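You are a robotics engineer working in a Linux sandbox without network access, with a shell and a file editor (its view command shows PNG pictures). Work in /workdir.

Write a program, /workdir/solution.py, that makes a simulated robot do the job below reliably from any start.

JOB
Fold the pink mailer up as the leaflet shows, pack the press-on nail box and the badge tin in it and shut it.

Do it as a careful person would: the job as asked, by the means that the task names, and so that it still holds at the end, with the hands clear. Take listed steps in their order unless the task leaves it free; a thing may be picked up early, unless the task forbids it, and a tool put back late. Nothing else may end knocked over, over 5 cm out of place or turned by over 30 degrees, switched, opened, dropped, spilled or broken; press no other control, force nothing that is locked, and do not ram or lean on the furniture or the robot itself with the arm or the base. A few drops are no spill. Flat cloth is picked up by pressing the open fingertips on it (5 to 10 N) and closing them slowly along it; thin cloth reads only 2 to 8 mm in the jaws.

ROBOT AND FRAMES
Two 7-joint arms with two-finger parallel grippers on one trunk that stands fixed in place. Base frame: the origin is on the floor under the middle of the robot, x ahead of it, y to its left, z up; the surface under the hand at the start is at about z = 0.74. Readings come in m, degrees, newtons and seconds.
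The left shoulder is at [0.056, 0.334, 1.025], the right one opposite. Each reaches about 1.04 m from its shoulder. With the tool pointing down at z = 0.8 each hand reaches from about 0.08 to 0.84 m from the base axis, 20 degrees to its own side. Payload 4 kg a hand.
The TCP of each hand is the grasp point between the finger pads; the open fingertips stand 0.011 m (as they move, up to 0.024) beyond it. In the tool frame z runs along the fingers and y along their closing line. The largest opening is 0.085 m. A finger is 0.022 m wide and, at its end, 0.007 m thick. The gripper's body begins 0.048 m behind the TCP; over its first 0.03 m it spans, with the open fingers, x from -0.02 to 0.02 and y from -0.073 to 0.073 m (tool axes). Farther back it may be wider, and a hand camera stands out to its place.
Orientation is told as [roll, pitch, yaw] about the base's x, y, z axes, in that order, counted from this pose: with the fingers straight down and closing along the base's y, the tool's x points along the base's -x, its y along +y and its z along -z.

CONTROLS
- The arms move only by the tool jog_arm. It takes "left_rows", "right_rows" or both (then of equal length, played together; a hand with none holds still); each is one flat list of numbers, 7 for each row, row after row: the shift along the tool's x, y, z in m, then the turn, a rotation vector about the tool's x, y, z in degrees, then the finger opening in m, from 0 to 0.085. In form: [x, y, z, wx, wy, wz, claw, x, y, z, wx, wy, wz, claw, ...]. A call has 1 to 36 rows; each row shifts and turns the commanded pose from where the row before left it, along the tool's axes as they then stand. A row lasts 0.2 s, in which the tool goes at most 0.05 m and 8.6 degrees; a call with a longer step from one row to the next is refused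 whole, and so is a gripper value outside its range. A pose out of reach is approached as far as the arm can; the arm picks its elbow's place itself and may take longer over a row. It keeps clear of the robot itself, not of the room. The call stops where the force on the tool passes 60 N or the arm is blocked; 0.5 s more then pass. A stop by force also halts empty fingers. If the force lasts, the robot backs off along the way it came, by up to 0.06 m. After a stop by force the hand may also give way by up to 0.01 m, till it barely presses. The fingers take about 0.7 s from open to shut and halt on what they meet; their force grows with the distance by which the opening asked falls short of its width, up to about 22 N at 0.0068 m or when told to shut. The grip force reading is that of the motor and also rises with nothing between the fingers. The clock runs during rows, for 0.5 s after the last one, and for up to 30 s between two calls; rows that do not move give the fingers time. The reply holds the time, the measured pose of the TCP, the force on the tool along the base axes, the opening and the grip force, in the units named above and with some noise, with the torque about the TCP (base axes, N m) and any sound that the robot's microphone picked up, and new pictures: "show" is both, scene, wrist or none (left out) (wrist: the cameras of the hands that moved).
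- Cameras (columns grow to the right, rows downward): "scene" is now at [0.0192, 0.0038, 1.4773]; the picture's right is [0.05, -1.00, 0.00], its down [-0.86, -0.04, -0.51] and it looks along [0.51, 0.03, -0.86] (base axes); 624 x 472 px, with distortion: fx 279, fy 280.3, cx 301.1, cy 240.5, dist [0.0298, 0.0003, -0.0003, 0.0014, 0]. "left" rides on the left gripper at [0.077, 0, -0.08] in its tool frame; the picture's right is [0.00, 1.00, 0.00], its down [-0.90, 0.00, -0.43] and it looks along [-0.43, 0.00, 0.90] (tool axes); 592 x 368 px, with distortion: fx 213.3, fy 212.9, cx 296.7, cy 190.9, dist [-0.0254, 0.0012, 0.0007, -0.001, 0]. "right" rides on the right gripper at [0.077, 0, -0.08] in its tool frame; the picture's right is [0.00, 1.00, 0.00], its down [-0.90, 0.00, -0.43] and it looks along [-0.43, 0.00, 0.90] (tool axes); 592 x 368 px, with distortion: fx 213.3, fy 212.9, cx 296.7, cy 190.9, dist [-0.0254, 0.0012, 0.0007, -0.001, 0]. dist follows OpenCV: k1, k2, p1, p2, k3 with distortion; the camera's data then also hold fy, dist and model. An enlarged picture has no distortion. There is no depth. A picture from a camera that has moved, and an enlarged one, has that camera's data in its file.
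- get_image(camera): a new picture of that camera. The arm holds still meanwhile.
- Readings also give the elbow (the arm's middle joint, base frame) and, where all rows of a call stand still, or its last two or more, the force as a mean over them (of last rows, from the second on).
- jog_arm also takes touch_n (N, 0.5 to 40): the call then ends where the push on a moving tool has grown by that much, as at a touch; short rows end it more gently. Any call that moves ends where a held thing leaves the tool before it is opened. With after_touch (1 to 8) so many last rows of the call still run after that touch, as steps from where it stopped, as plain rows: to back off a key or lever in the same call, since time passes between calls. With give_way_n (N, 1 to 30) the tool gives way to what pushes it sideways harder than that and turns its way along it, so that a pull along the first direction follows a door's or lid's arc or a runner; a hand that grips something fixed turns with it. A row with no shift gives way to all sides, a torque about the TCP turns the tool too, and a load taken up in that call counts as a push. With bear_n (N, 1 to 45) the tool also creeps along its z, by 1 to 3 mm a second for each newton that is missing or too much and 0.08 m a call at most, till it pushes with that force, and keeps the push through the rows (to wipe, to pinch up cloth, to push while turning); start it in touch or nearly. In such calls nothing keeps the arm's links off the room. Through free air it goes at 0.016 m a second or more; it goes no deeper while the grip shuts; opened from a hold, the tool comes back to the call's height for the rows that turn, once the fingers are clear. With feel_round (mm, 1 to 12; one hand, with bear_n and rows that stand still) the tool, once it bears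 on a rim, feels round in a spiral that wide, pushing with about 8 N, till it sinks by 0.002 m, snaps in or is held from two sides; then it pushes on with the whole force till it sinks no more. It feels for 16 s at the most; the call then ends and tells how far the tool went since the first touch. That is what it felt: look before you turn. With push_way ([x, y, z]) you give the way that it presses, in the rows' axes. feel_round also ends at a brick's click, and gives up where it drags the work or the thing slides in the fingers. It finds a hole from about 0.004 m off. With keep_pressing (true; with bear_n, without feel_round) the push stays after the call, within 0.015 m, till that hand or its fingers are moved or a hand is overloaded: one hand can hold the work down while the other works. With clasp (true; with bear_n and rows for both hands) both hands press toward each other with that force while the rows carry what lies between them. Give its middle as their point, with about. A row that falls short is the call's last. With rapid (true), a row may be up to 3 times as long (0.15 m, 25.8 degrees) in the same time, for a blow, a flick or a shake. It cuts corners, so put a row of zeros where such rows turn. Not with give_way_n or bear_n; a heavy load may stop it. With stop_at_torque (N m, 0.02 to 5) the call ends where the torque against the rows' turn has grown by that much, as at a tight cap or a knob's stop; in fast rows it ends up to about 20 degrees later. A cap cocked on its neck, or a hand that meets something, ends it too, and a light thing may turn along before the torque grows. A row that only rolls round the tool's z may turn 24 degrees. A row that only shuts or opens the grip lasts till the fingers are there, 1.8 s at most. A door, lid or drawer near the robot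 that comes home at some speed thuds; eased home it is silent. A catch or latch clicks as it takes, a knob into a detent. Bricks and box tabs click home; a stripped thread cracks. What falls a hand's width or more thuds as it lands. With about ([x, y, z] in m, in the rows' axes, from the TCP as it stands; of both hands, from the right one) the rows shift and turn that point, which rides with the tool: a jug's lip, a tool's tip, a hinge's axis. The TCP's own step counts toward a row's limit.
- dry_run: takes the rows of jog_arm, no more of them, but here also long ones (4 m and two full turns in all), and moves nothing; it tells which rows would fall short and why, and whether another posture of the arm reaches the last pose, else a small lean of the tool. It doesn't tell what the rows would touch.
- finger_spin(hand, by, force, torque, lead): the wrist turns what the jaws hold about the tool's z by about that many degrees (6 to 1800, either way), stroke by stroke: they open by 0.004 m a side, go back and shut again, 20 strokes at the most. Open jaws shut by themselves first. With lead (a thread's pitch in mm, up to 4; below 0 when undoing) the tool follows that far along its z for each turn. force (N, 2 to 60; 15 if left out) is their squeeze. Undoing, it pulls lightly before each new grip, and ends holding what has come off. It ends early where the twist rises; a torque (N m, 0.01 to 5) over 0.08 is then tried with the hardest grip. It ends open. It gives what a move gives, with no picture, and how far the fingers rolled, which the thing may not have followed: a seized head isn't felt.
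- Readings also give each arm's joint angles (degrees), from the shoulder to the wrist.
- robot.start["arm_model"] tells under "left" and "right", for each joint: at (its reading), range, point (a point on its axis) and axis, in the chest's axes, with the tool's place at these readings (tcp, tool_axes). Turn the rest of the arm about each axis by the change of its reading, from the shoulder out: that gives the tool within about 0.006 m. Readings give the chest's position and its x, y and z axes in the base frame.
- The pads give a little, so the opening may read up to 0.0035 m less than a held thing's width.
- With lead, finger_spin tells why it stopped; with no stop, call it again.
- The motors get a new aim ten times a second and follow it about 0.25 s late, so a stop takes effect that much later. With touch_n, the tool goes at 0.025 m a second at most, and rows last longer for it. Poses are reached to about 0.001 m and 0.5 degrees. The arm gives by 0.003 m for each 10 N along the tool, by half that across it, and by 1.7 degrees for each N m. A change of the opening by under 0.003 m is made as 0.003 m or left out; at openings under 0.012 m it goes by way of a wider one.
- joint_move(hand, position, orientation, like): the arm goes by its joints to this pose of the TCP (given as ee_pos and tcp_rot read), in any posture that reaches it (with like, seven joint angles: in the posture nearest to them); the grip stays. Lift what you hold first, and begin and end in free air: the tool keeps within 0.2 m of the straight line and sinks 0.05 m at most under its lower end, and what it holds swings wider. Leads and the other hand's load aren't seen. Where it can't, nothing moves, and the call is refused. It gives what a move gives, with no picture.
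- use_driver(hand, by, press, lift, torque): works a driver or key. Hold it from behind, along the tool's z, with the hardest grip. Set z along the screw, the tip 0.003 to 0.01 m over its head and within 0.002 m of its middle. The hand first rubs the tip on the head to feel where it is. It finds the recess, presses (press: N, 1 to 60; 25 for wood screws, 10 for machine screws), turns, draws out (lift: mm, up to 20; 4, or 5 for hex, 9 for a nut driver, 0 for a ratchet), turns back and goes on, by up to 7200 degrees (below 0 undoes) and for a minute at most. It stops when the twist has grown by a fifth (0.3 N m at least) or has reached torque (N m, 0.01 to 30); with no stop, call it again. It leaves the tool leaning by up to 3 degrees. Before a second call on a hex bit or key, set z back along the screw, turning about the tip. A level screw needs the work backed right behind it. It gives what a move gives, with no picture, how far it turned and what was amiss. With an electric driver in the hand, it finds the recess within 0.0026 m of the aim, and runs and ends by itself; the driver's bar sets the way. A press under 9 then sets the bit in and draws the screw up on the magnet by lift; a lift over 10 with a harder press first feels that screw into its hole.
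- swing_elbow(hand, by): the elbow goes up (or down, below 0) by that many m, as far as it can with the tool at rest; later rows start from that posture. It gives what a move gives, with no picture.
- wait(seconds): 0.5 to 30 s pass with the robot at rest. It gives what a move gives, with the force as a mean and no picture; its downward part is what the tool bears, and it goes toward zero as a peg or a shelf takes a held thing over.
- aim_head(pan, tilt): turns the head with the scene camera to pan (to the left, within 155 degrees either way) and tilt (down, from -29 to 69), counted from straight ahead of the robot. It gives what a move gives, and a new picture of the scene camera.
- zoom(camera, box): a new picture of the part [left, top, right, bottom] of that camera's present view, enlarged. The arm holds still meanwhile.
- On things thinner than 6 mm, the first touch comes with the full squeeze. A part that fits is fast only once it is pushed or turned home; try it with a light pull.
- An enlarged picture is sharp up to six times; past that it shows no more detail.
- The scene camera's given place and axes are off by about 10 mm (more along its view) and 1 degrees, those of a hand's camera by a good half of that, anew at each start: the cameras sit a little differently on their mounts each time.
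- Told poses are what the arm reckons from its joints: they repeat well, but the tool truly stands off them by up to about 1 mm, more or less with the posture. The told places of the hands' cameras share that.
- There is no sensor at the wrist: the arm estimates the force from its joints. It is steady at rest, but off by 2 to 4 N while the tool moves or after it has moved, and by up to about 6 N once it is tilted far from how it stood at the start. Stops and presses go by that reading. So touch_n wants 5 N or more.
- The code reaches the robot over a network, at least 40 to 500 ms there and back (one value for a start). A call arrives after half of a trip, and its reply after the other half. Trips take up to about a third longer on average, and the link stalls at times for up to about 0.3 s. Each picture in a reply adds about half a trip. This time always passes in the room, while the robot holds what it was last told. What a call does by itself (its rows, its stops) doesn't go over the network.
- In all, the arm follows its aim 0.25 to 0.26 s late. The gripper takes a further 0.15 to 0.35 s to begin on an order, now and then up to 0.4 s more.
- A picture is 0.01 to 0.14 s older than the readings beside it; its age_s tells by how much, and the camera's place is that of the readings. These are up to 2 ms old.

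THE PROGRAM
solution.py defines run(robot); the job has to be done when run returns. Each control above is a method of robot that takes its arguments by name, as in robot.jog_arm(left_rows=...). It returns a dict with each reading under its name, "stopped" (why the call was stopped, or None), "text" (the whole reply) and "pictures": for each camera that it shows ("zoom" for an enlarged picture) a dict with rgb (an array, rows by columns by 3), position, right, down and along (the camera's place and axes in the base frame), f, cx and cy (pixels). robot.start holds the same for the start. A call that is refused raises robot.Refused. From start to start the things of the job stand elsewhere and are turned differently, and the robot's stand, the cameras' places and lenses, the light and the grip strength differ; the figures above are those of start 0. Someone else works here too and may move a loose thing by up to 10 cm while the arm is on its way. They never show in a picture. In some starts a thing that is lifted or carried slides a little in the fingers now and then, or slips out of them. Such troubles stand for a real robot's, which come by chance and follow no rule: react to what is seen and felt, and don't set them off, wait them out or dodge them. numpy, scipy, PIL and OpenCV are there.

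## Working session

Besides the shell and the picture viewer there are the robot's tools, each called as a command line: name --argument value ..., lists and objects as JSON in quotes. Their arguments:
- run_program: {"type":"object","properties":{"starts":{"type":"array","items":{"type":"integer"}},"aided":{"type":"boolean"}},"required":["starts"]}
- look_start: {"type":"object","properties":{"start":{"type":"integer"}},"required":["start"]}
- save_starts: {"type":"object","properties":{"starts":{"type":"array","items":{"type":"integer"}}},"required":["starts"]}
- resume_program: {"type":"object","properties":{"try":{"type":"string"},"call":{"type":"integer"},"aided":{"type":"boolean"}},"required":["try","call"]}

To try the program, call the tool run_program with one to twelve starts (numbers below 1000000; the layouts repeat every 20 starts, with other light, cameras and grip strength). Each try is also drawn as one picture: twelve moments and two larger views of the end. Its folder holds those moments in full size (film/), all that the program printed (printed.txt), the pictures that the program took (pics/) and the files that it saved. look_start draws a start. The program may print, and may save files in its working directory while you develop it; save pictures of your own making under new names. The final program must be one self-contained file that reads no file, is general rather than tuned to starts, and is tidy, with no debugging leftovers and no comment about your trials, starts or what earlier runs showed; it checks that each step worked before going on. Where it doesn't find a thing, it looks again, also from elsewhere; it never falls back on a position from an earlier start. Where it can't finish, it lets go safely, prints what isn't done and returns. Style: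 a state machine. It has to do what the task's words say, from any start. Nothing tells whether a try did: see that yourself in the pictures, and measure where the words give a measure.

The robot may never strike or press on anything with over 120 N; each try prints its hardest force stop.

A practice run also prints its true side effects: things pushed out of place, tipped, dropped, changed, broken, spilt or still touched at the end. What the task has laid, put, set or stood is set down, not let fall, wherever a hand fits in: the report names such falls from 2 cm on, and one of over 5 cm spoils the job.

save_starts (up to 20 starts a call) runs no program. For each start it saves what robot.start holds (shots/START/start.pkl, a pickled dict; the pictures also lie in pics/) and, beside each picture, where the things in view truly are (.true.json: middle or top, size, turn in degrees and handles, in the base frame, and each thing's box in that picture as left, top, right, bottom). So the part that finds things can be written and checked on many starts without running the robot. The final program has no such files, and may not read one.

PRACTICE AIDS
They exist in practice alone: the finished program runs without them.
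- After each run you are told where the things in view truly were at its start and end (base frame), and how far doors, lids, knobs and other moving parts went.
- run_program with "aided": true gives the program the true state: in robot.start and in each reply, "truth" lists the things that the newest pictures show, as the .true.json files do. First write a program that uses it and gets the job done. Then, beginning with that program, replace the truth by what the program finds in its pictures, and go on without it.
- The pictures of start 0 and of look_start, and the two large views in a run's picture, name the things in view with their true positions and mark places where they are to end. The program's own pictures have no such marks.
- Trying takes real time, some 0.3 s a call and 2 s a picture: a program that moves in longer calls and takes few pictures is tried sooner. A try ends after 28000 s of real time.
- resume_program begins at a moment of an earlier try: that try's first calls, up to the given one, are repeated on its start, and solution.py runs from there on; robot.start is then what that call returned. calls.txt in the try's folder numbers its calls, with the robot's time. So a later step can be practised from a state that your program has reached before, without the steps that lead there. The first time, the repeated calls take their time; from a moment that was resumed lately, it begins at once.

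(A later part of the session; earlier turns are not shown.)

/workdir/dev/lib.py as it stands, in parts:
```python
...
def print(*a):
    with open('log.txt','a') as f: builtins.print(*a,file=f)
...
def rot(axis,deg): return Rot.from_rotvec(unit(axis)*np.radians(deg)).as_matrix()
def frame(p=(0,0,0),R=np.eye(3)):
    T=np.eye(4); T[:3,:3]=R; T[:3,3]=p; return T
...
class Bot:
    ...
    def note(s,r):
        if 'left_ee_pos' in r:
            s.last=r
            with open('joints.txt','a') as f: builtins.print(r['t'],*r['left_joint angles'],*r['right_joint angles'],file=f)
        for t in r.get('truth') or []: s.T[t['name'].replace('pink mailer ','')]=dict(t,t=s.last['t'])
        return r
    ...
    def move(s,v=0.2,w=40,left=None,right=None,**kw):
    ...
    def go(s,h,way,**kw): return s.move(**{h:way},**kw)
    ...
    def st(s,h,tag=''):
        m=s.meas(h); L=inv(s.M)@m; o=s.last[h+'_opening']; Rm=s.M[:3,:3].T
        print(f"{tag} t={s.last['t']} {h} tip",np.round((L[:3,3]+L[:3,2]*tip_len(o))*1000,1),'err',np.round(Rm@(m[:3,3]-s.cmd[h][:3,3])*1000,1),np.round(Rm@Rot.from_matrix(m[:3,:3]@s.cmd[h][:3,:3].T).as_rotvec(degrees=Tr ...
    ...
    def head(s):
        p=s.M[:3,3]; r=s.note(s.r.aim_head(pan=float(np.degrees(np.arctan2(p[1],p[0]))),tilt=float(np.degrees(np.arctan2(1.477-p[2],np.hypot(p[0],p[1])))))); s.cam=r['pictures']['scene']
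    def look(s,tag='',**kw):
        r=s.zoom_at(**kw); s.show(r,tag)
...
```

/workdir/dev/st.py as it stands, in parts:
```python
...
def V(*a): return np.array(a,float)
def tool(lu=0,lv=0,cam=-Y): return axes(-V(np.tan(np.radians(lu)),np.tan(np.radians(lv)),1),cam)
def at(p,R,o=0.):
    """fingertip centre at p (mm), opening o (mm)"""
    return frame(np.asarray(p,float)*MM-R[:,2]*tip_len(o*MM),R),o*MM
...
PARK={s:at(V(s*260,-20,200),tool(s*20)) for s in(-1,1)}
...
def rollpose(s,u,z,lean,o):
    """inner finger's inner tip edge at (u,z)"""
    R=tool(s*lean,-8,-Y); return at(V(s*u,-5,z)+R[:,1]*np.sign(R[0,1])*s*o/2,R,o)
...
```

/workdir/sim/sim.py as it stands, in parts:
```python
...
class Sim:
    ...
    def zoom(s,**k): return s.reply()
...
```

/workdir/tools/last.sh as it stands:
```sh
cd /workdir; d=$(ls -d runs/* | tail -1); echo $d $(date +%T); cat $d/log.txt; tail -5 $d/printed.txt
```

View /workdir/pics/m.png

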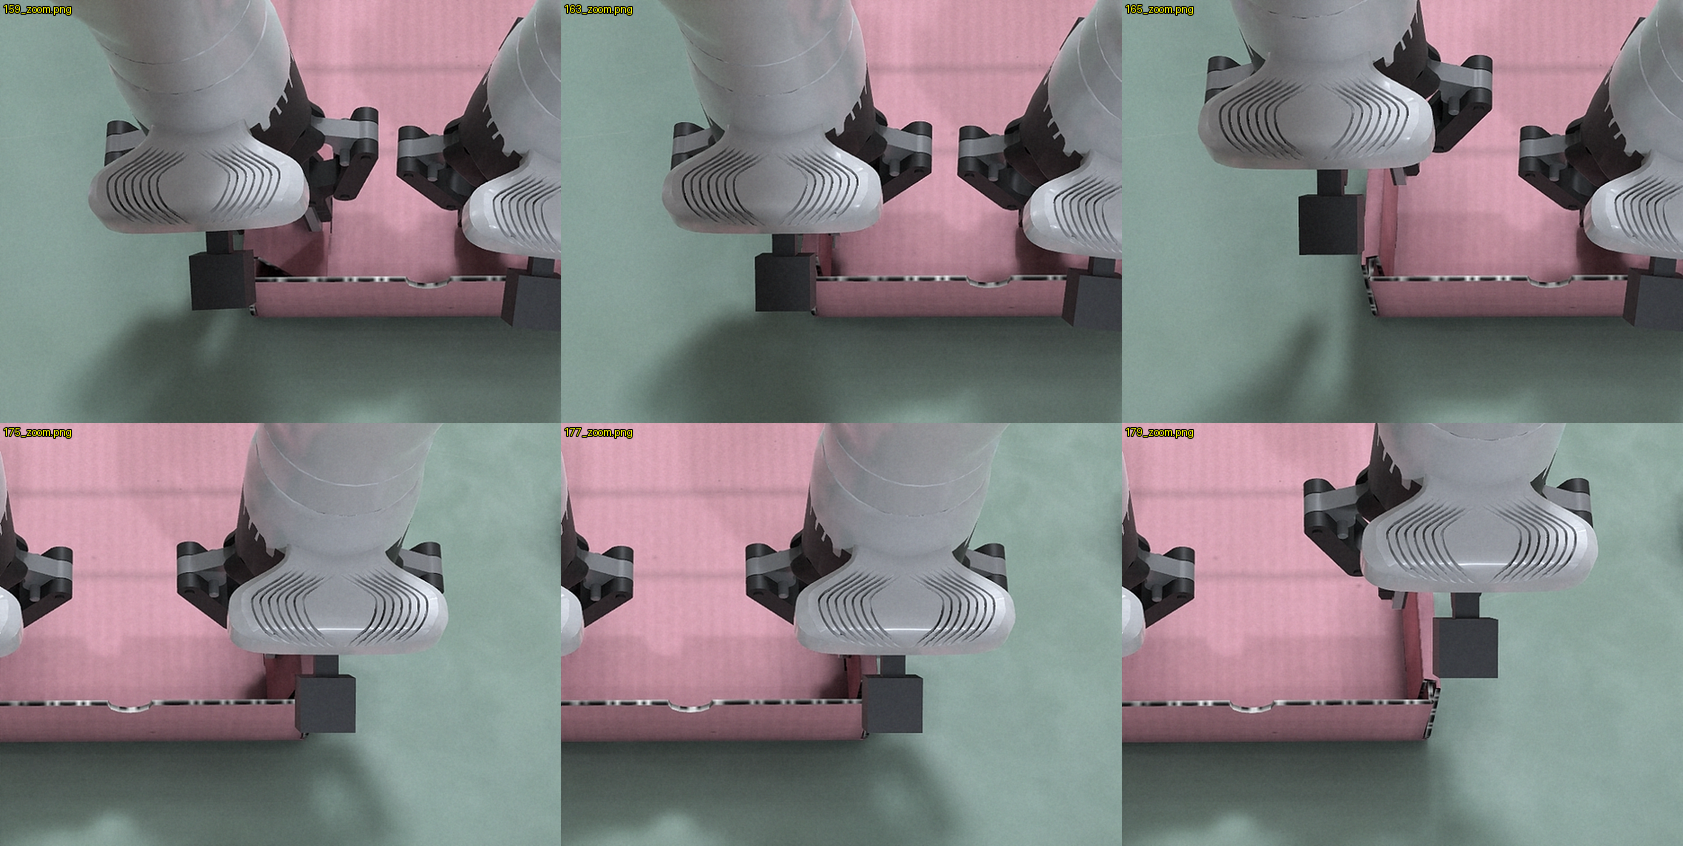

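```bash
cd /workdir; cat > dev/e13.py <<'E'
def run(robot):
    b=Bot(robot); b.M=frame([0.4498,0.002,0.74],rot(Z,-90)); b.head(); s=-1; H='left'
    pic=lambda t:b.look(t,p=(s*0.08,0.0,0.03),half=0.15); w=lambda *q:rollpose(s,*q)
    r=b.go(H,[w(84.5,22,0,11),0.011,0.011],v=0.02); b.st(H); print(r['text']); print(list(r)); pic('11')
    r=b.go(H,[w(86,22,0,8),0.008,0.008],v=0.02); b.st(H); print(r['text'][:200],r['text'][-200:]); pic('8')
    b.go(H,[w(78,22,0,24),0.024,0.024,0.024,w(78,75,0,24),at(V(-88,-5,75),tool(0,-8))],v=0.08); pic('free')
    for z in(60,57,53,48):
        r=b.go(H,[at(V(-88,-5,z),tool(0,-8))],v=0.02); b.st(H); pic(str(z))
    b.go(H,[at(V(-88,-5,75),tool(0,-8))]); pic('free')
    b.go(H,[at(V(-60,-90,75),tool(0,-8)),at(V(-60,-90,40),tool(0,-8)),at(V(-60,-63,40),tool(0,-8))],v=0.08); b.st(H); pic('FWin')
    b.go(H,[at(V(-60,-90,40),tool(0,-8)),at(V(-60,-90,80),tool(0,-8))],v=0.08); pic('free')
    b.go(H,[at(V(-60,-25,80),tool(0,0)),at(V(-60,-25,45),tool(0,0)),at(V(-60,-55,45),tool(0,0))],v=0.08); b.st(H); pic('FWout')
    b.go(H,[at(V(-60,-25,45),tool(0,0)),at(V(-60,-25,80),tool(0,0))],v=0.08); pic('free')
    b.move(right=[at(V(27,6,100),tool(12,-11)),PARK[1]])
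    b.go(H,[at(V(-100,0,110),tool(-10,0,X),85)]); b.note(robot.get_image(camera='left')); b.note(robot.zoom(camera='left',box=[196,80,396,230]))
E
cat dev/lib.py dev/st.py dev/e13.py > solution.py
```

```text
(no output)
```

resume_program --try "020_start8" --call 128 --aided true

```text
start 8: the program ran to its end; ended at 322 s after 29 calls; force stops 0; side effects: none; picture: runs/021_start8/film.png
truly, at the start (base frame, m): pink mailer middle [0.43, 0.044, 0.741], turned -79.0 degrees; press-on nail box middle [0.503, 0.353, 0.749], turned 23.0 degrees; pink mailer inside top [0.434, 0.045, 0.743], turned -79.0 degrees; badge tin middle [0.524, -0.273, 0.749], turned -112.0 degrees; pink mailer left back ear middle [0.488, 0.169, 0.741], turned to 0.0 degrees (shut 90.0, open 0.0); pink mailer left inner wall middle [0.396, 0.227, 0.741], turned to -0.0 degrees (shut 90.0, open 0.0); pink mailer left wall top middle [0.402, 0.196, 0.741], turned to -0.0 degrees (shut 90.0, open 0.0); pink mailer left lid wing middle [0.569, 0.175, 0.741], turned to 0.0 degrees (shut 90.0, open 0.0); pink mailer left outer wall middle [0.408, 0.164, 0.741], turned to -0.0 degrees (shut 90.0, open 0.0); pink mailer back wall middle [0.51, 0.059, 0.741], turned to -0.0 degrees (shut 90.0, open 0.0); pink mailer left front ear middle [0.332, 0.14, 0.741], turned to -0.0 degrees (shut 90.0, open 0.0); pink mailer right inner wall middle [0.465, -0.139, 0.741], turned to -0.0 degrees (shut 90.0, open 0.0); pink mailer right wall top middle [0.459, -0.108, 0.741], turned to -0.0 degrees (shut 90.0, open 0.0); pink mailer lid middle [0.587, 0.073, 0.741], turned to -0.0 degrees (shut 90.0, open 0.0); pink mailer right outer wall middle [0.453, -0.077, 0.741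], turned to -0.0 degrees (shut 90.0, open 0.0); pink mailer right front ear middle [0.373, -0.081, 0.741], turned to -0.0 degrees (shut 90.0, open 0.0)
truly, at the end (base frame, m): pink mailer middle [0.45, 0.003, 0.742], turned -90.0 degrees; press-on nail box middle [0.503, 0.353, 0.749], turned 23.0 degrees; pink mailer inside top [0.454, 0.003, 0.743], turned -90.0 degrees; badge tin middle [0.524, -0.273, 0.749], turned -112.0 degrees; pink mailer left inner wall middle [0.45, 0.106, 0.805], turned to 61.9 degrees (shut 90.0, open 0.0); pink mailer left wall top middle [0.45, 0.132, 0.79], turned to 43.5 degrees (shut 90.0, open 0.0); pink mailer left front ear middle [0.41, 0.092, 0.775], turned to 90.0 degrees (shut 90.0, open 0.0); pink mailer left outer wall middle [0.45, 0.114, 0.764], turned to 50.7 degrees (shut 90.0, open 0.0); pink mailer left back ear middle [0.529, 0.115, 0.742], turned to 0.1 degrees (shut 90.0, open 0.0); pink mailer front wall middle [0.388, 0.003, 0.768], turned to 69.1 degrees (shut 90.0, open 0.0); pink mailer back wall middle [0.531, 0.003, 0.742], turned to 0.0 degrees (shut 90.0, open 0.0); pink mailer right inner wall middle [0.45, -0.151, 0.813], turned to 1.0 degrees (shut 90.0, open 0.0); pink mailer left lid wing middle [0.61, 0.106, 0.742], turned to 0.0 degrees (shut 90.0, open 0.0); pink mailer right wall top middle [0.45, -0.131, 0.788], turned to 0.3 degrees (shut 90.0, open 0.0); pink mailer right front ear middle [0.41, -0.087, 0.775], turned to 92.0 degrees (shut 90.0, open 0.0); pink mailer lid middle [0.61, 0.003, 0.742], turned to -0.0 degrees (shut 90.0, open 0.0)
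truly, parts that move: pink mailer left back ear turns from 90 (shut) to 0 (open) degrees: 0 at the start, 0 to 0.1 on the way, 0.1 at the end; pink mailer left inner wall turns from 90 (shut) to 0 (open) degrees: -0 at the start, -0 to 109.1 on the way, 61.9 at the end; pink mailer left wall top turns from 90 (shut) to 0 (open) degrees: -0 at the start, -0.4 to 79.1 on the way, 43.5 at the end; pink mailer left lid wing turns from 90 (shut) to 0 (open) degrees: 0 at the start, 0 to 0 on the way, 0 at the end; pink mailer left outer wall turns from 90 (shut) to 0 (open) degrees: -0 at the start, -0 to 92.8 on the way, 50.7 at the end; pink mailer back wall turns from 90 (shut) to 0 (open) degrees: -0 at the start, -0 to 0.1 on the way, 0 at the end; pink mailer left front ear turns from 90 (shut) to 0 (open) degrees: -0 at the start, -27.9 to 154.3 on the way, 90 at the end; pink mailer right inner wall turns from 90 (shut) to 0 (open) degrees: -0 at the start, -0 to 7.7 on the way, 1 at the end
```

```bash
. /workdir/tools/last.sh | cut -c1-400
```

```text
runs/021_start8 01:04:05
 t=285.7 left tip [-89.   -4.4  23.5] err [0.9 0.6 1.4] [-0.  -0.3 -0. ] F [ 2.4 -1.1  9.6] o 0.0144
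t: 285.7
left_ee_pos: [0.442, 0.0911, 0.7877]
left_tcp_rot: [-0.3, -8.0, 0.0]
left_contact_force: [-1.1, -2.4, 9.6]
left_mean force: [-1.09, -2.53, 9.6]
left_ft_torque: [-0.25, 0.09, 0.03]
left_opening: 0.0144
left_grasp_force: 11.7
left_joint angles: [8.7, 43.9, -39.0, 111.0, 54.4, 38.5, 96.9]
left_elbow: [0.3468, 0.2929, 1.331]
right_ee_pos: [0.4514, -0.0292, 0.7673]
right_tcp_rot: [12.9, -10.6, -2.3]
right_contact_force: [-4.1, -7.0, 29.4]
right_mean force: [-4.13, -7.06, 29.46]
right_ft_torque: [0.05, 0.41, 0.21]
right_opening: 0.0
right_grasp_force: 25.2
right_joint angles: [15.0, 44.5, -29.2, 113.3, 60.5, 18.1, 88.2]
right_elbow: [0.3441, -0.2599, 1.3271]
left joints allow a turn about the tool's z of: [90.0, -360.0]
chest position: [-0.0008, -0.0002, 1.0247]
chest axes: [[1.0, 0.0, 0.0006], [0.0, 1.0, 0.0002], [-0.0006, -0.0002, 1.0]]
head pan, tilt: [0.2, 58.7]
['stopped', 'text', 't', 'left_ee_pos', 'left_tcp_rot', 'left_contact_force', 'left_mean force', 'left_ft_torque', 'left_opening', 'left_grasp_force', 'left_joint angles', 'left_elbow', 'right_ee_pos', 'right_tcp_rot', 'right_contact_force', 'right_mean force', 'right_ft_torque', 'right_opening', 'right_grasp_force', 'right_joint angles', 'right_elbow', "left joints allow a turn about the tool's z
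LOOK 11 285.7 FW=81 LFE=89 LIW=101 LOW=89 LWT=72 RFE=92 ROW=50 |0 1 1 y-90.0 t0
 t=288.1 left tip [-90.5  -4.4  23.4] err [-0.4  0.5  1.5] [ 0.1  0.2 -0.1] F [ 0.9 -1.3  9.5] o 0.0104
t: 288.1
left_ee_pos: [0.4419, 0.0924, 0.7877]
left_tcp_rot: [0.2, -8.1, -0.1]
left_contact_force: [-1.3, -0.9, 9.5]
left_mean force: [-1.1, -1.55, 9.68]
left_ft_torque: [0.0, 0.0, -0.02]
left_opening  allow a turn about the tool's z of: [90.0, -360.0]
chest position: [-0.0008, -0.0001, 1.0247]
chest axes: [[1.0, 0.0, 0.0006], [0.0, 1.0, 0.0001], [-0.0006, -0.0001, 1.0]]
head pan, tilt: [0.2, 58.7]
LOOK 8 288.1 FW=81 LFE=90 LIW=109 LOW=90 LWT=70 RFE=92 ROW=50 |0 1 1 y-90.0 t0
LOOK free 292.7 FW=81 LFE=88 LIW=63 LOW=52 LWT=44 RFE=92 ROW=50 |-1 1 1 y-90.0 t0
 t=294.9 left tip [-88.1  -4.5  63.2] err [-0.1  0.4  3.2] [0.3 0.1 0. ] F [-0.3 -1.8 13.8] o 0.0
LOOK 60 294.9 FW=81 LFE=93 LIW=70 LOW=53 LWT=48 RFE=92 ROW=50 |-1 1 1 y-90.0 t0
 t=296.5 left tip [-87.1  -4.8  62.8] err [0.9 0.1 5.8] [ 0.3 -0.1 -0. ] F [ 0.3 -2.7 18.1] o 0.0
LOOK 57 296.5 FW=82 LFE=95 LIW=70 LOW=53 LWT=48 RFE=92 ROW=50 |-1 1 1 y-90.0 t0
 t=298.1 left tip [-84.9  -4.7  62.1] err [3.  0.2 9.1] [ 0.4 -0.2 -0.1] F [ 0.2 -4.6 25.2] o 0.0
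LOOK 53 298.1 FW=82 LFE=102 LIW=70 LOW=56 LWT=48 RFE=92 ROW=50 |-1 1 1 y-90.0 t0
 t=300.0 left tip [-82.8  -4.7  61.5] err [ 5.   0.2 13.5] [ 0.4 -0.5 -0.2] F [ 2.  -5.6 32.2] o 0.0
LOOK 48 300.0 FW=84 LFE=108 LIW=71 LOW=58 LWT=48 RFE=92 ROW=50 |-1 1 1 y-90.0 t0
LOOK free 301.7 FW=84 LFE=90 LIW=64 LOW=51 LWT=45 RFE=92 ROW=50 |-1 1 1 y-90.0 t0
 t=305.3 left tip [-61.6 -62.7  37.1] err [-1.5  0.3 -2.9] [0.1 0.2 0. ] F [-1.7 -2.   1.7] o 0.0
LOOK FWin 305.3 FW=90 LFE=90 LIW=62 LOW=51 LWT=44 RFE=92 ROW=50 |-1 1 1 y-90.0 t0
LOOK free 307.7 FW=86 LFE=90 LIW=62 LOW=51 LWT=44 RFE=92 ROW=50 |-1 1 1 y-90.0 t0
 t=311.1 left tip [-61.4 -53.8  42.6] err [-1.3  1.  -2.4] [ 0.5  0.2 -0.2] F [-1.7 -0.3  1.8] o 0.0
LOOK FWout 311.1 FW=69 LFE=90 LIW=62 LOW=51 LWT=44 RFE=92 ROW=50 |-1 1 1 y-90.0 t0
LOOK free 313.5 FW=69 LFE=90 LIW=62 LOW=51 LWT=44 RFE=92 ROW=50 |-1 1 1 y-90.0 t0
```

```bash
cd /workdir; cat > dev/e13.py <<'E'
def run(robot):
    b=Bot(robot); b.M=frame([0.4498,0.002,0.74],rot(Z,-90)); b.head(); s=-1; H='left'
    pic=lambda t:b.look(t,p=(s*0.08,0.0,0.03),half=0.15); w=lambda *q:rollpose(s,*q)
    for q in[(64,61,20,34),(67,49,12,29),(74,42,5,21),(80,37,0,15),(83,27,0,12),(85,19,0,9),(85,13,0,9),(85,7,0,9)]:
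        r=b.go(H,[w(*q)],v=0.02); b.st(H); pic(str(q)+str(r['left_grasp_force']))
    b.go(H,[0.024,0.024,0.024,w(78,75,0,24),at(V(-88,-5,75),tool(0,-8))],v=0.08); pic('free')
    for z in(58,50):
        r=b.go(H,[at(V(-88,-5,z),tool(0,-8))],v=0.02); b.st(H); pic(str(z))
    b.go(H,[at(V(-88,-5,75),tool(0,-8))]); pic('free')
    b.go(H,[at(V(-60,-90,75),tool(0,-8)),at(V(-60,-90,40),tool(0,-8)),at(V(-60,-63,40),tool(0,-8))],v=0.08); b.st(H); pic('FWin')
    b.go(H,[at(V(-60,-90,40),tool(0,-8)),at(V(-60,-90,80),tool(0,-8))],v=0.08); pic('free')
    b.go(H,[at(V(-60,-25,80),tool(0,0)),at(V(-60,-25,45),tool(0,0)),at(V(-60,-50,45),tool(0,0))],v=0.08); b.st(H); pic('FWout')
    b.go(H,[at(V(-60,-25,45),tool(0,0)),at(V(-60,-25,80),tool(0,0))],v=0.08); pic('free')
E
cat dev/lib.py dev/st.py dev/e13.py > solution.py
```

```text
(no output)
```

resume_program --try "020_start8" --call 124 --aided true

```text
start 8: the program ran to its end; ended at 320 s after 33 calls; force stops 0; side effects: order box is still touched; picture: runs/022_start8/film.png
truly, at the start (base frame, m): pink mailer middle [0.43, 0.044, 0.741], turned -79.0 degrees; press-on nail box middle [0.503, 0.353, 0.749], turned 23.0 degrees; pink mailer inside top [0.434, 0.045, 0.743], turned -79.0 degrees; badge tin middle [0.524, -0.273, 0.749], turned -112.0 degrees; pink mailer left back ear middle [0.488, 0.169, 0.741], turned to 0.0 degrees (shut 90.0, open 0.0); pink mailer left inner wall middle [0.396, 0.227, 0.741], turned to -0.0 degrees (shut 90.0, open 0.0); pink mailer left wall top middle [0.402, 0.196, 0.741], turned to -0.0 degrees (shut 90.0, open 0.0); pink mailer left lid wing middle [0.569, 0.175, 0.741], turned to 0.0 degrees (shut 90.0, open 0.0); pink mailer left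 outer wall middle [0.408, 0.164, 0.741], turned to -0.0 degrees (shut 90.0, open 0.0); pink mailer back wall middle [0.51, 0.059, 0.741], turned to -0.0 degrees (shut 90.0, open 0.0); pink mailer left front ear middle [0.332, 0.14, 0.741], turned to -0.0 degrees (shut 90.0, open 0.0); pink mailer right inner wall middle [0.465, -0.139, 0.741], turned to -0.0 degrees (shut 90.0, open 0.0); pink mailer right wall top middle [0.459, -0.108, 0.741], turned to -0.0 degrees (shut 90.0, open 0.0); pink mailer lid middle [0.587, 0.073, 0.741], turned to -0.0 degrees (shut 90.0, open 0.0); pink mailer right outer wall middle [0.453, -0.077, 0.741], turned to -0.0 degrees (shut 90.0, open 0.0); pink mailer right front ear middle [0.373, -0.081, 0.741], turned to -0.0 degrees (shut 90.0, open 0.0)
truly, at the end (base frame, m): pink mailer middle [0.451, 0.003, 0.741], turned -90.0 degrees; press-on nail box middle [0.503, 0.353, 0.749], turned 23.0 degrees; pink mailer inside top [0.455, 0.003, 0.743], turned -90.0 degrees; badge tin middle [0.524, -0.273, 0.749], turned -112.0 degrees; pink mailer left inner wall middle [0.451, 0.104, 0.806], turned to 50.1 degrees (shut 90.0, open 0.0); pink mailer front wall middle [0.392, 0.003, 0.769], turned to 74.3 degrees (shut 90.0, open 0.0); pink mailer right front ear middle [0.414, -0.086, 0.774], turned to 92.0 degrees (shut 90.0, open 0.0); pink mailer left front ear middle [0.414, 0.093, 0.774], turned to 88.8 degrees (shut 90.0, open 0.0); pink mailer right outer wall middle [0.451, -0.109, 0.764], turned to 49.7 degrees (shut 90.0, open 0.0); pink mailer back wall middle [0.532, 0.003, 0.741], turned to -0.0 degrees (shut 90.0, open 0.0); pink mailer left wall top middle [0.451, 0.13, 0.791], turned to 52.0 degrees (shut 90.0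, open 0.0); pink mailer left outer wall middle [0.451, 0.114, 0.765], turned to 52.6 degrees (shut 90.0, open 0.0); pink mailer right wall top middle [0.451, -0.13, 0.788], turned to 0.3 degrees (shut 90.0, open 0.0); pink mailer right back ear middle [0.53, -0.109, 0.742], turned to 0.3 degrees (shut 90.0, open 0.0); pink mailer right inner wall middle [0.451, -0.15, 0.813], turned to 1.0 degrees (shut 90.0, open 0.0); pink mailer left back ear middle [0.53, 0.115, 0.742], turned to 0.1 degrees (shut 90.0, open 0.0)
truly, parts that move: pink mailer left back ear turns from 90 (shut) to 0 (open) degrees: 0 at the start, 0 to 0.1 on the way, 0.1 at the end; pink mailer left inner wall turns from 90 (shut) to 0 (open) degrees: -0 at the start, -0 to 77.4 on the way, 50.1 at the end; pink mailer left wall top turns from 90 (shut) to 0 (open) degrees: -0 at the start, -0.4 to 89.1 on the way, 52 at the end; pink mailer left lid wing turns from 90 (shut) to 0 (open) degrees: 0 at the start, 0 to 0 on the way, 0 at the end; pink mailer left outer wall turns from 90 (shut) to 0 (open) degrees: -0 at the start, -0 to 92.8 on the way, 52.6 at the end; pink mailer back wall turns from 90 (shut) to 0 (open) degrees: -0 at the start, -0 to 0.1 on the way, -0 at the end; pink mailer left front ear turns from 90 (shut) to 0 (open) degrees: -0 at the start, -27.9 to 154.3 on the way, 88.8 at the end; pink mailer right inner wall turns from 90 (shut) to 0 (open) degrees: -0 at the start, -0 to 7.7 on the way, 1 at the end
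```

```bash
. /workdir/tools/last.sh | cut -c1-200
```

```text
runs/022_start8 01:23:48
 t=281.8 left tip [-79.9  -4.6  54.6] err [ 0.2  0.3 -0.5] [0.2 0.3 0.3] F [-1.   1.1  0.3] o 0.0332
LOOK (64, 61, 20, 34)2.5 281.8 FW=82 LFE=97 LIW=10 LOW=90 LWT=85 RFE=92 ROW=50 |0 1 1 y-90.0 t0
 t=283.9 left tip [-80.6  -4.7  47.1] err [0.5 0.3 1.2] [-0.  -0.2  0.1] F [-1.  -0.9  6.4] o 0.0288
LOOK (67, 49, 12, 29)0.9 283.9 FW=82 LFE=99 LIW=33 LOW=91 LWT=85 RFE=92 ROW=50 |0 1 1 y-90.0 t0
 t=286.2 left tip [-84.1  -4.8  42.1] err [0.4 0.2 1. ] [ 0.2 -0.  -0. ] F [ 0.3 -1.5  5.9] o 0.0216
LOOK (74, 42, 5, 21)0.7 286.2 FW=83 LFE=95 LIW=57 LOW=90 LWT=88 RFE=92 ROW=50 |0 1 1 y-90.0 t0
 t=288.3 left tip [-87.8  -5.4  38. ] err [-0.1 -0.4  1. ] [-0.   0.3  0.4] F [-3.3 -2.8  6.1] o 0.0164
LOOK (80, 37, 0, 15)4.9 288.3 FW=83 LFE=91 LIW=74 LOW=90 LWT=89 RFE=92 ROW=50 |0 1 1 y-90.0 t0
 t=290.3 left tip [-87.7  -4.9  36.7] err [1.3 0.  9.6] [0.3 0.  0.4] F [-3.5 -5.4 22.8] o 0.0168
LOOK (83, 27, 0, 12)15.4 290.3 FW=83 LFE=91 LIW=74 LOW=90 LWT=89 RFE=92 ROW=50 |0 1 1 y-90.0 t0
 t=292.3 left tip [-87.7  -4.7  36.2] err [ 1.7  0.2 17.1] [ 0.2 -0.4  0.5] F [-5.8 -8.8 36.9] o 0.0168
LOOK (85, 19, 0, 9)20.4 292.3 FW=83 LFE=91 LIW=74 LOW=90 LWT=89 RFE=92 ROW=50 |0 1 1 y-90.0 t0
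 t=294.1 left tip [-87.2  -4.2  32.7] err [ 2.1  0.7 19.6] [ 0.2 -0.6  0.5] F [-5.  -7.8 44. ] o 0.0176
LOOK (85, 13, 0, 9)24.4 294.1 FW=83 LFE=91 LIW=75 LOW=89 LWT=89 RFE=92 ROW=50 |0 1 1 y-90.0 t0
 t=296.4 left tip [-86.5  -3.1  29.9] err [ 2.8  1.7 22.7] [ 0.4 -0.5  0.3] F [-5.9 -7.4 51.2] o 0.0184
LOOK (85, 7, 0, 9)34.8 296.4 FW=83 LFE=90 LIW=77 LOW=90 LWT=87 RFE=92 ROW=50 |0 1 1 y-90.0 t0
LOOK free 301.8 FW=83 LFE=88 LIW=52 LOW=53 LWT=54 RFE=92 ROW=50 |-1 1 1 y-90.0 t0
 t=304.3 left tip [-86.7  -4.5  62.6] err [1.4 0.4 4.6] [0.2 0.2 0.3] F [-0.4 -2.8 12.9] o 0.0
LOOK 58 304.3 FW=84 LFE=91 LIW=58 LOW=53 LWT=60 RFE=92 ROW=50 |-1 1 1 y-90.0 t0
 t=306.1 left tip [-83.8  -4.6  61.9] err [ 4.1  0.3 11.9] [ 0.2 -0.2  0.3] F [-0.3 -4.7 26.4] o 0.0
LOOK 50 306.1 FW=84 LFE=99 LIW=64 LOW=57 LWT=55 RFE=92 ROW=50 |-1 1 1 y-90.0 t0
LOOK free 307.7 FW=84 LFE=89 LIW=52 LOW=52 LWT=54 RFE=92 ROW=50 |-1 1 1 y-90.0 t0
 t=311.3 left tip [-60.1 -62.8  38.9] err [ 0.1  0.3 -1.1] [-0.1  0.3  0.4] F [ 0.6 -2.   1. ] o 0.0
LOOK FWin 311.3 FW=90 LFE=89 LIW=50 LOW=53 LWT=52 RFE=92 ROW=50 |-1 1 1 y-90.0 t0
LOOK free 313.8 FW=86 LFE=89 LIW=50 LOW=53 LWT=52 RFE=92 ROW=50 |-1 1 1 y-90.0 t0
 t=317.2 left tip [-60.2 -50.   43.6] err [-0.1  0.  -1.4] [-0.1  0.3  0.2] F [-1.4  0.   1.7] o 0.0
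LOOK FWout 317.2 FW=74 LFE=89 LIW=50 LOW=53 LWT=52 RFE=92 ROW=50 |-1 1 1 y-90.0 t0
LOOK free 319.6 FW=74 LFE=89 LIW=50 LOW=53 LWT=52 RFE=92 ROW=50 |-1 1 1 y-90.0 t0
```

```bash
cd /workdir; python - <<'E'
s=open('dev/e13.py').read()
s=s.replace("[(64,61,20,34),(67,49,12,29),(74,42,5,21),(80,37,0,15),(83,27,0,12),(85,19,0,9),(85,13,0,9),(85,7,0,9)]","[(86,24,0,8),(86,19,0,8),(86,15,0,8),(86,11,0,8),(86,7,0,8)]")
open('dev/e13.py','w').write(s)
E
cat dev/lib.py dev/st.py dev/e13.py > solution.py
```

```text
(no output)
```

resume_program --try "020_start8" --call 128 --aided true

```text
start 8: the program ran to its end; ended at 316 s after 27 calls; force stops 0; side effects: order box is still touched; picture: runs/023_start8/film.png
truly, at the start (base frame, m): pink mailer middle [0.43, 0.044, 0.741], turned -79.0 degrees; press-on nail box middle [0.503, 0.353, 0.749], turned 23.0 degrees; pink mailer inside top [0.434, 0.045, 0.743], turned -79.0 degrees; badge tin middle [0.524, -0.273, 0.749], turned -112.0 degrees; pink mailer left back ear middle [0.488, 0.169, 0.741], turned to 0.0 degrees (shut 90.0, open 0.0); pink mailer left inner wall middle [0.396, 0.227, 0.741], turned to -0.0 degrees (shut 90.0, open 0.0); pink mailer left wall top middle [0.402, 0.196, 0.741], turned to -0.0 degrees (shut 90.0, open 0.0); pink mailer left lid wing middle [0.569, 0.175, 0.741], turned to 0.0 degrees (shut 90.0, open 0.0); pink mailer left outer wall middle [0.408, 0.164, 0.741], turned to -0.0 degrees (shut 90.0, open 0.0); pink mailer back wall middle [0.51, 0.059, 0.741], turned to -0.0 degrees (shut 90.0, open 0.0); pink mailer left front ear middle [0.332, 0.14, 0.741], turned to -0.0 degrees (shut 90.0, open 0.0); pink mailer right inner wall middle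 [0.465, -0.139, 0.741], turned to -0.0 degrees (shut 90.0, open 0.0); pink mailer right wall top middle [0.459, -0.108, 0.741], turned to -0.0 degrees (shut 90.0, open 0.0); pink mailer lid middle [0.587, 0.073, 0.741], turned to -0.0 degrees (shut 90.0, open 0.0); pink mailer right outer wall middle [0.453, -0.077, 0.741], turned to -0.0 degrees (shut 90.0, open 0.0); pink mailer right front ear middle [0.373, -0.081, 0.741], turned to -0.0 degrees (shut 90.0, open 0.0)
truly, at the end (base frame, m): pink mailer middle [0.449, 0.003, 0.741], turned -89.0 degrees; press-on nail box middle [0.503, 0.353, 0.749], turned 23.0 degrees; pink mailer inside top [0.453, 0.003, 0.743], turned -89.0 degrees; badge tin middle [0.524, -0.273, 0.749], turned -112.0 degrees; pink mailer left wall top middle [0.448, 0.094, 0.8], turned to 86.5 degrees (shut 90.0, open 0.0); pink mailer front wall middle [0.397, 0.002, 0.77], turned to 88.0 degrees (shut 90.0, open 0.0); pink mailer right front ear middle [0.421, -0.086, 0.77], turned to 92.0 degrees (shut 90.0, open 0.0); pink mailer left front ear middle [0.418, 0.093, 0.77], turned to 89.4 degrees (shut 90.0, open 0.0); pink mailer left inner wall middle [0.448, 0.09, 0.772], turned to 92.8 degrees (shut 90.0, open 0.0); pink mailer right outer wall middle [0.452, -0.109, 0.764], turned to 49.4 degrees (shut 90.0, open 0.0); pink mailer left outer wall middle [0.448, 0.097, 0.771], turned to 89.5 degrees (shut 90.0, open 0.0); pink mailer back wall middle [0.53, 0.005, 0.742], turned to 0.0 degrees (shut 90.0, open 0.0); pink mailer right wall top middle [0.452, -0.13, 0.788], turned to 0.3 degrees (shut 90.0, open 0.0); pink mailer right back ear middle [0.531, -0.108, 0.742], turned to 0.3 degrees (shut 90.0, open 0.0); pink mailer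 right inner wall middle [0.452, -0.15, 0.813], turned to 1.0 degrees (shut 90.0, open 0.0); pink mailer left back ear middle [0.526, 0.117, 0.742], turned to 0.1 degrees (shut 90.0, open 0.0)
truly, parts that move: pink mailer left back ear turns from 90 (shut) to 0 (open) degrees: 0 at the start, 0 to 0.1 on the way, 0.1 at the end; pink mailer left inner wall turns from 90 (shut) to 0 (open) degrees: -0 at the start, -0 to 110.1 on the way, 92.8 at the end; pink mailer left wall top turns from 90 (shut) to 0 (open) degrees: -0 at the start, -0 to 86.7 on the way, 86.5 at the end; pink mailer left lid wing turns from 90 (shut) to 0 (open) degrees: 0 at the start, 0 to 0 on the way, 0 at the end; pink mailer left outer wall turns from 90 (shut) to 0 (open) degrees: -0 at the start, -0 to 90.1 on the way, 89.5 at the end; pink mailer back wall turns from 90 (shut) to 0 (open) degrees: -0 at the start, -0 to -0 on the way, 0 at the end; pink mailer left front ear turns from 90 (shut) to 0 (open) degrees: -0 at the start, -0 to 90.9 on the way, 89.4 at the end; pink mailer right inner wall turns from 90 (shut) to 0 (open) degrees: -0 at the start, -0 to 1 on the way, 1 at the end
```

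```bash
. /workdir/tools/last.sh | cut -c1-200
```

```text
runs/023_start8 01:31:28
 t=285.8 left tip [-91.1  -4.4  23.6] err [-1.1  0.6 -0.3] [-0.1 -0.  -0. ] F [1.3 0.4 5.3] o 0.0092
LOOK (86, 24, 0, 8)8.9 285.8 FW=81 LFE=90 LIW=110 LOW=90 LWT=70 RFE=92 ROW=50 |0 1 1 y-90.0 t0
 t=287.6 left tip [-90.8  -4.   20. ] err [-0.9  0.9  1. ] [ 0.3 -0.2 -0. ] F [ 0.3 -0.3  9.9] o 0.0092
LOOK (86, 19, 0, 8)5.6 287.6 FW=82 LFE=90 LIW=108 LOW=90 LWT=72 RFE=92 ROW=50 |0 1 1 y-90.0 t0
 t=289.2 left tip [-90.7  -3.5  16.5] err [-0.7  1.4  1.5] [ 0.3 -0.1  0.1] F [ 0.7 -1.5 10.9] o 0.0092
LOOK (86, 15, 0, 8)5.7 289.2 FW=82 LFE=90 LIW=108 LOW=90 LWT=73 RFE=92 ROW=50 |0 1 1 y-90.0 t0
 t=290.8 left tip [-90.9  -3.8  12.4] err [-0.9  1.1  1.4] [ 0.3 -0.1  0.1] F [0.4 0.1 9.7] o 0.0092
LOOK (86, 11, 0, 8)4.9 290.8 FW=82 LFE=89 LIW=107 LOW=90 LWT=74 RFE=92 ROW=50 |0 1 1 y-90.0 t0
 t=292.4 left tip [-90.9  -3.8   8.7] err [-0.9  1.   1.7] [ 0.4 -0.1  0.1] F [-0.3  0.   9.8] o 0.0092
LOOK (86, 7, 0, 8)5.2 292.4 FW=82 LFE=89 LIW=106 LOW=90 LWT=74 RFE=92 ROW=50 |-1 1 1 y-90.0 t0
LOOK free 297.1 FW=82 LFE=89 LIW=105 LOW=90 LWT=74 RFE=92 ROW=50 |-1 1 1 y-90.0 t0
 t=299.6 left tip [-88.6  -4.3  62.5] err [-0.5  0.6  4.5] [ 0.3  0.2 -0.3] F [-1.9 -3.5 17.7] o 0.0
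LOOK 58 299.6 FW=82 LFE=90 LIW=100 LOW=90 LWT=79 RFE=92 ROW=50 |-1 1 1 y-90.0 t0
   !! None ['heard: click']
 t=301.4 left tip [-88.   -4.   61.8] err [ 0.1  0.9 11.8] [ 0.3  0.2 -0.3] F [-4.7 -6.8 33.8] o 0.0
LOOK 50 301.4 FW=82 LFE=91 LIW=94 LOW=90 LWT=85 RFE=92 ROW=50 |-1 1 1 y-90.0 t0
LOOK free 303.0 FW=88 LFE=89 LIW=92 LOW=90 LWT=87 RFE=92 ROW=50 |-1 1 1 y-90.0 t0
 t=306.9 left tip [-62.1 -63.5  37. ] err [-2.  -0.5 -3. ] [ 0.   0.2 -0.2] F [-1.3 -1.8  1.6] o 0.0
LOOK FWin 306.9 FW=90 LFE=89 LIW=93 LOW=90 LWT=87 RFE=92 ROW=50 |-1 1 1 y-90.0 t0
LOOK free 309.3 FW=90 LFE=89 LIW=93 LOW=90 LWT=87 RFE=92 ROW=50 |-1 1 1 y-90.0 t0
 t=312.8 left tip [-61.2 -45.1  42.5] err [-1.2  4.6 -2.5] [0.7 0.1 0. ] F [0.3 6.2 0.4] o 0.0
LOOK FWout 312.8 FW=84 LFE=89 LIW=93 LOW=89 LWT=86 RFE=92 ROW=49 |-1 -1 1 y-89.0 t0
LOOK free 315.2 FW=88 LFE=89 LIW=93 LOW=90 LWT=86 RFE=92 ROW=49 |-1 -1 1 y-89.0 t0
```

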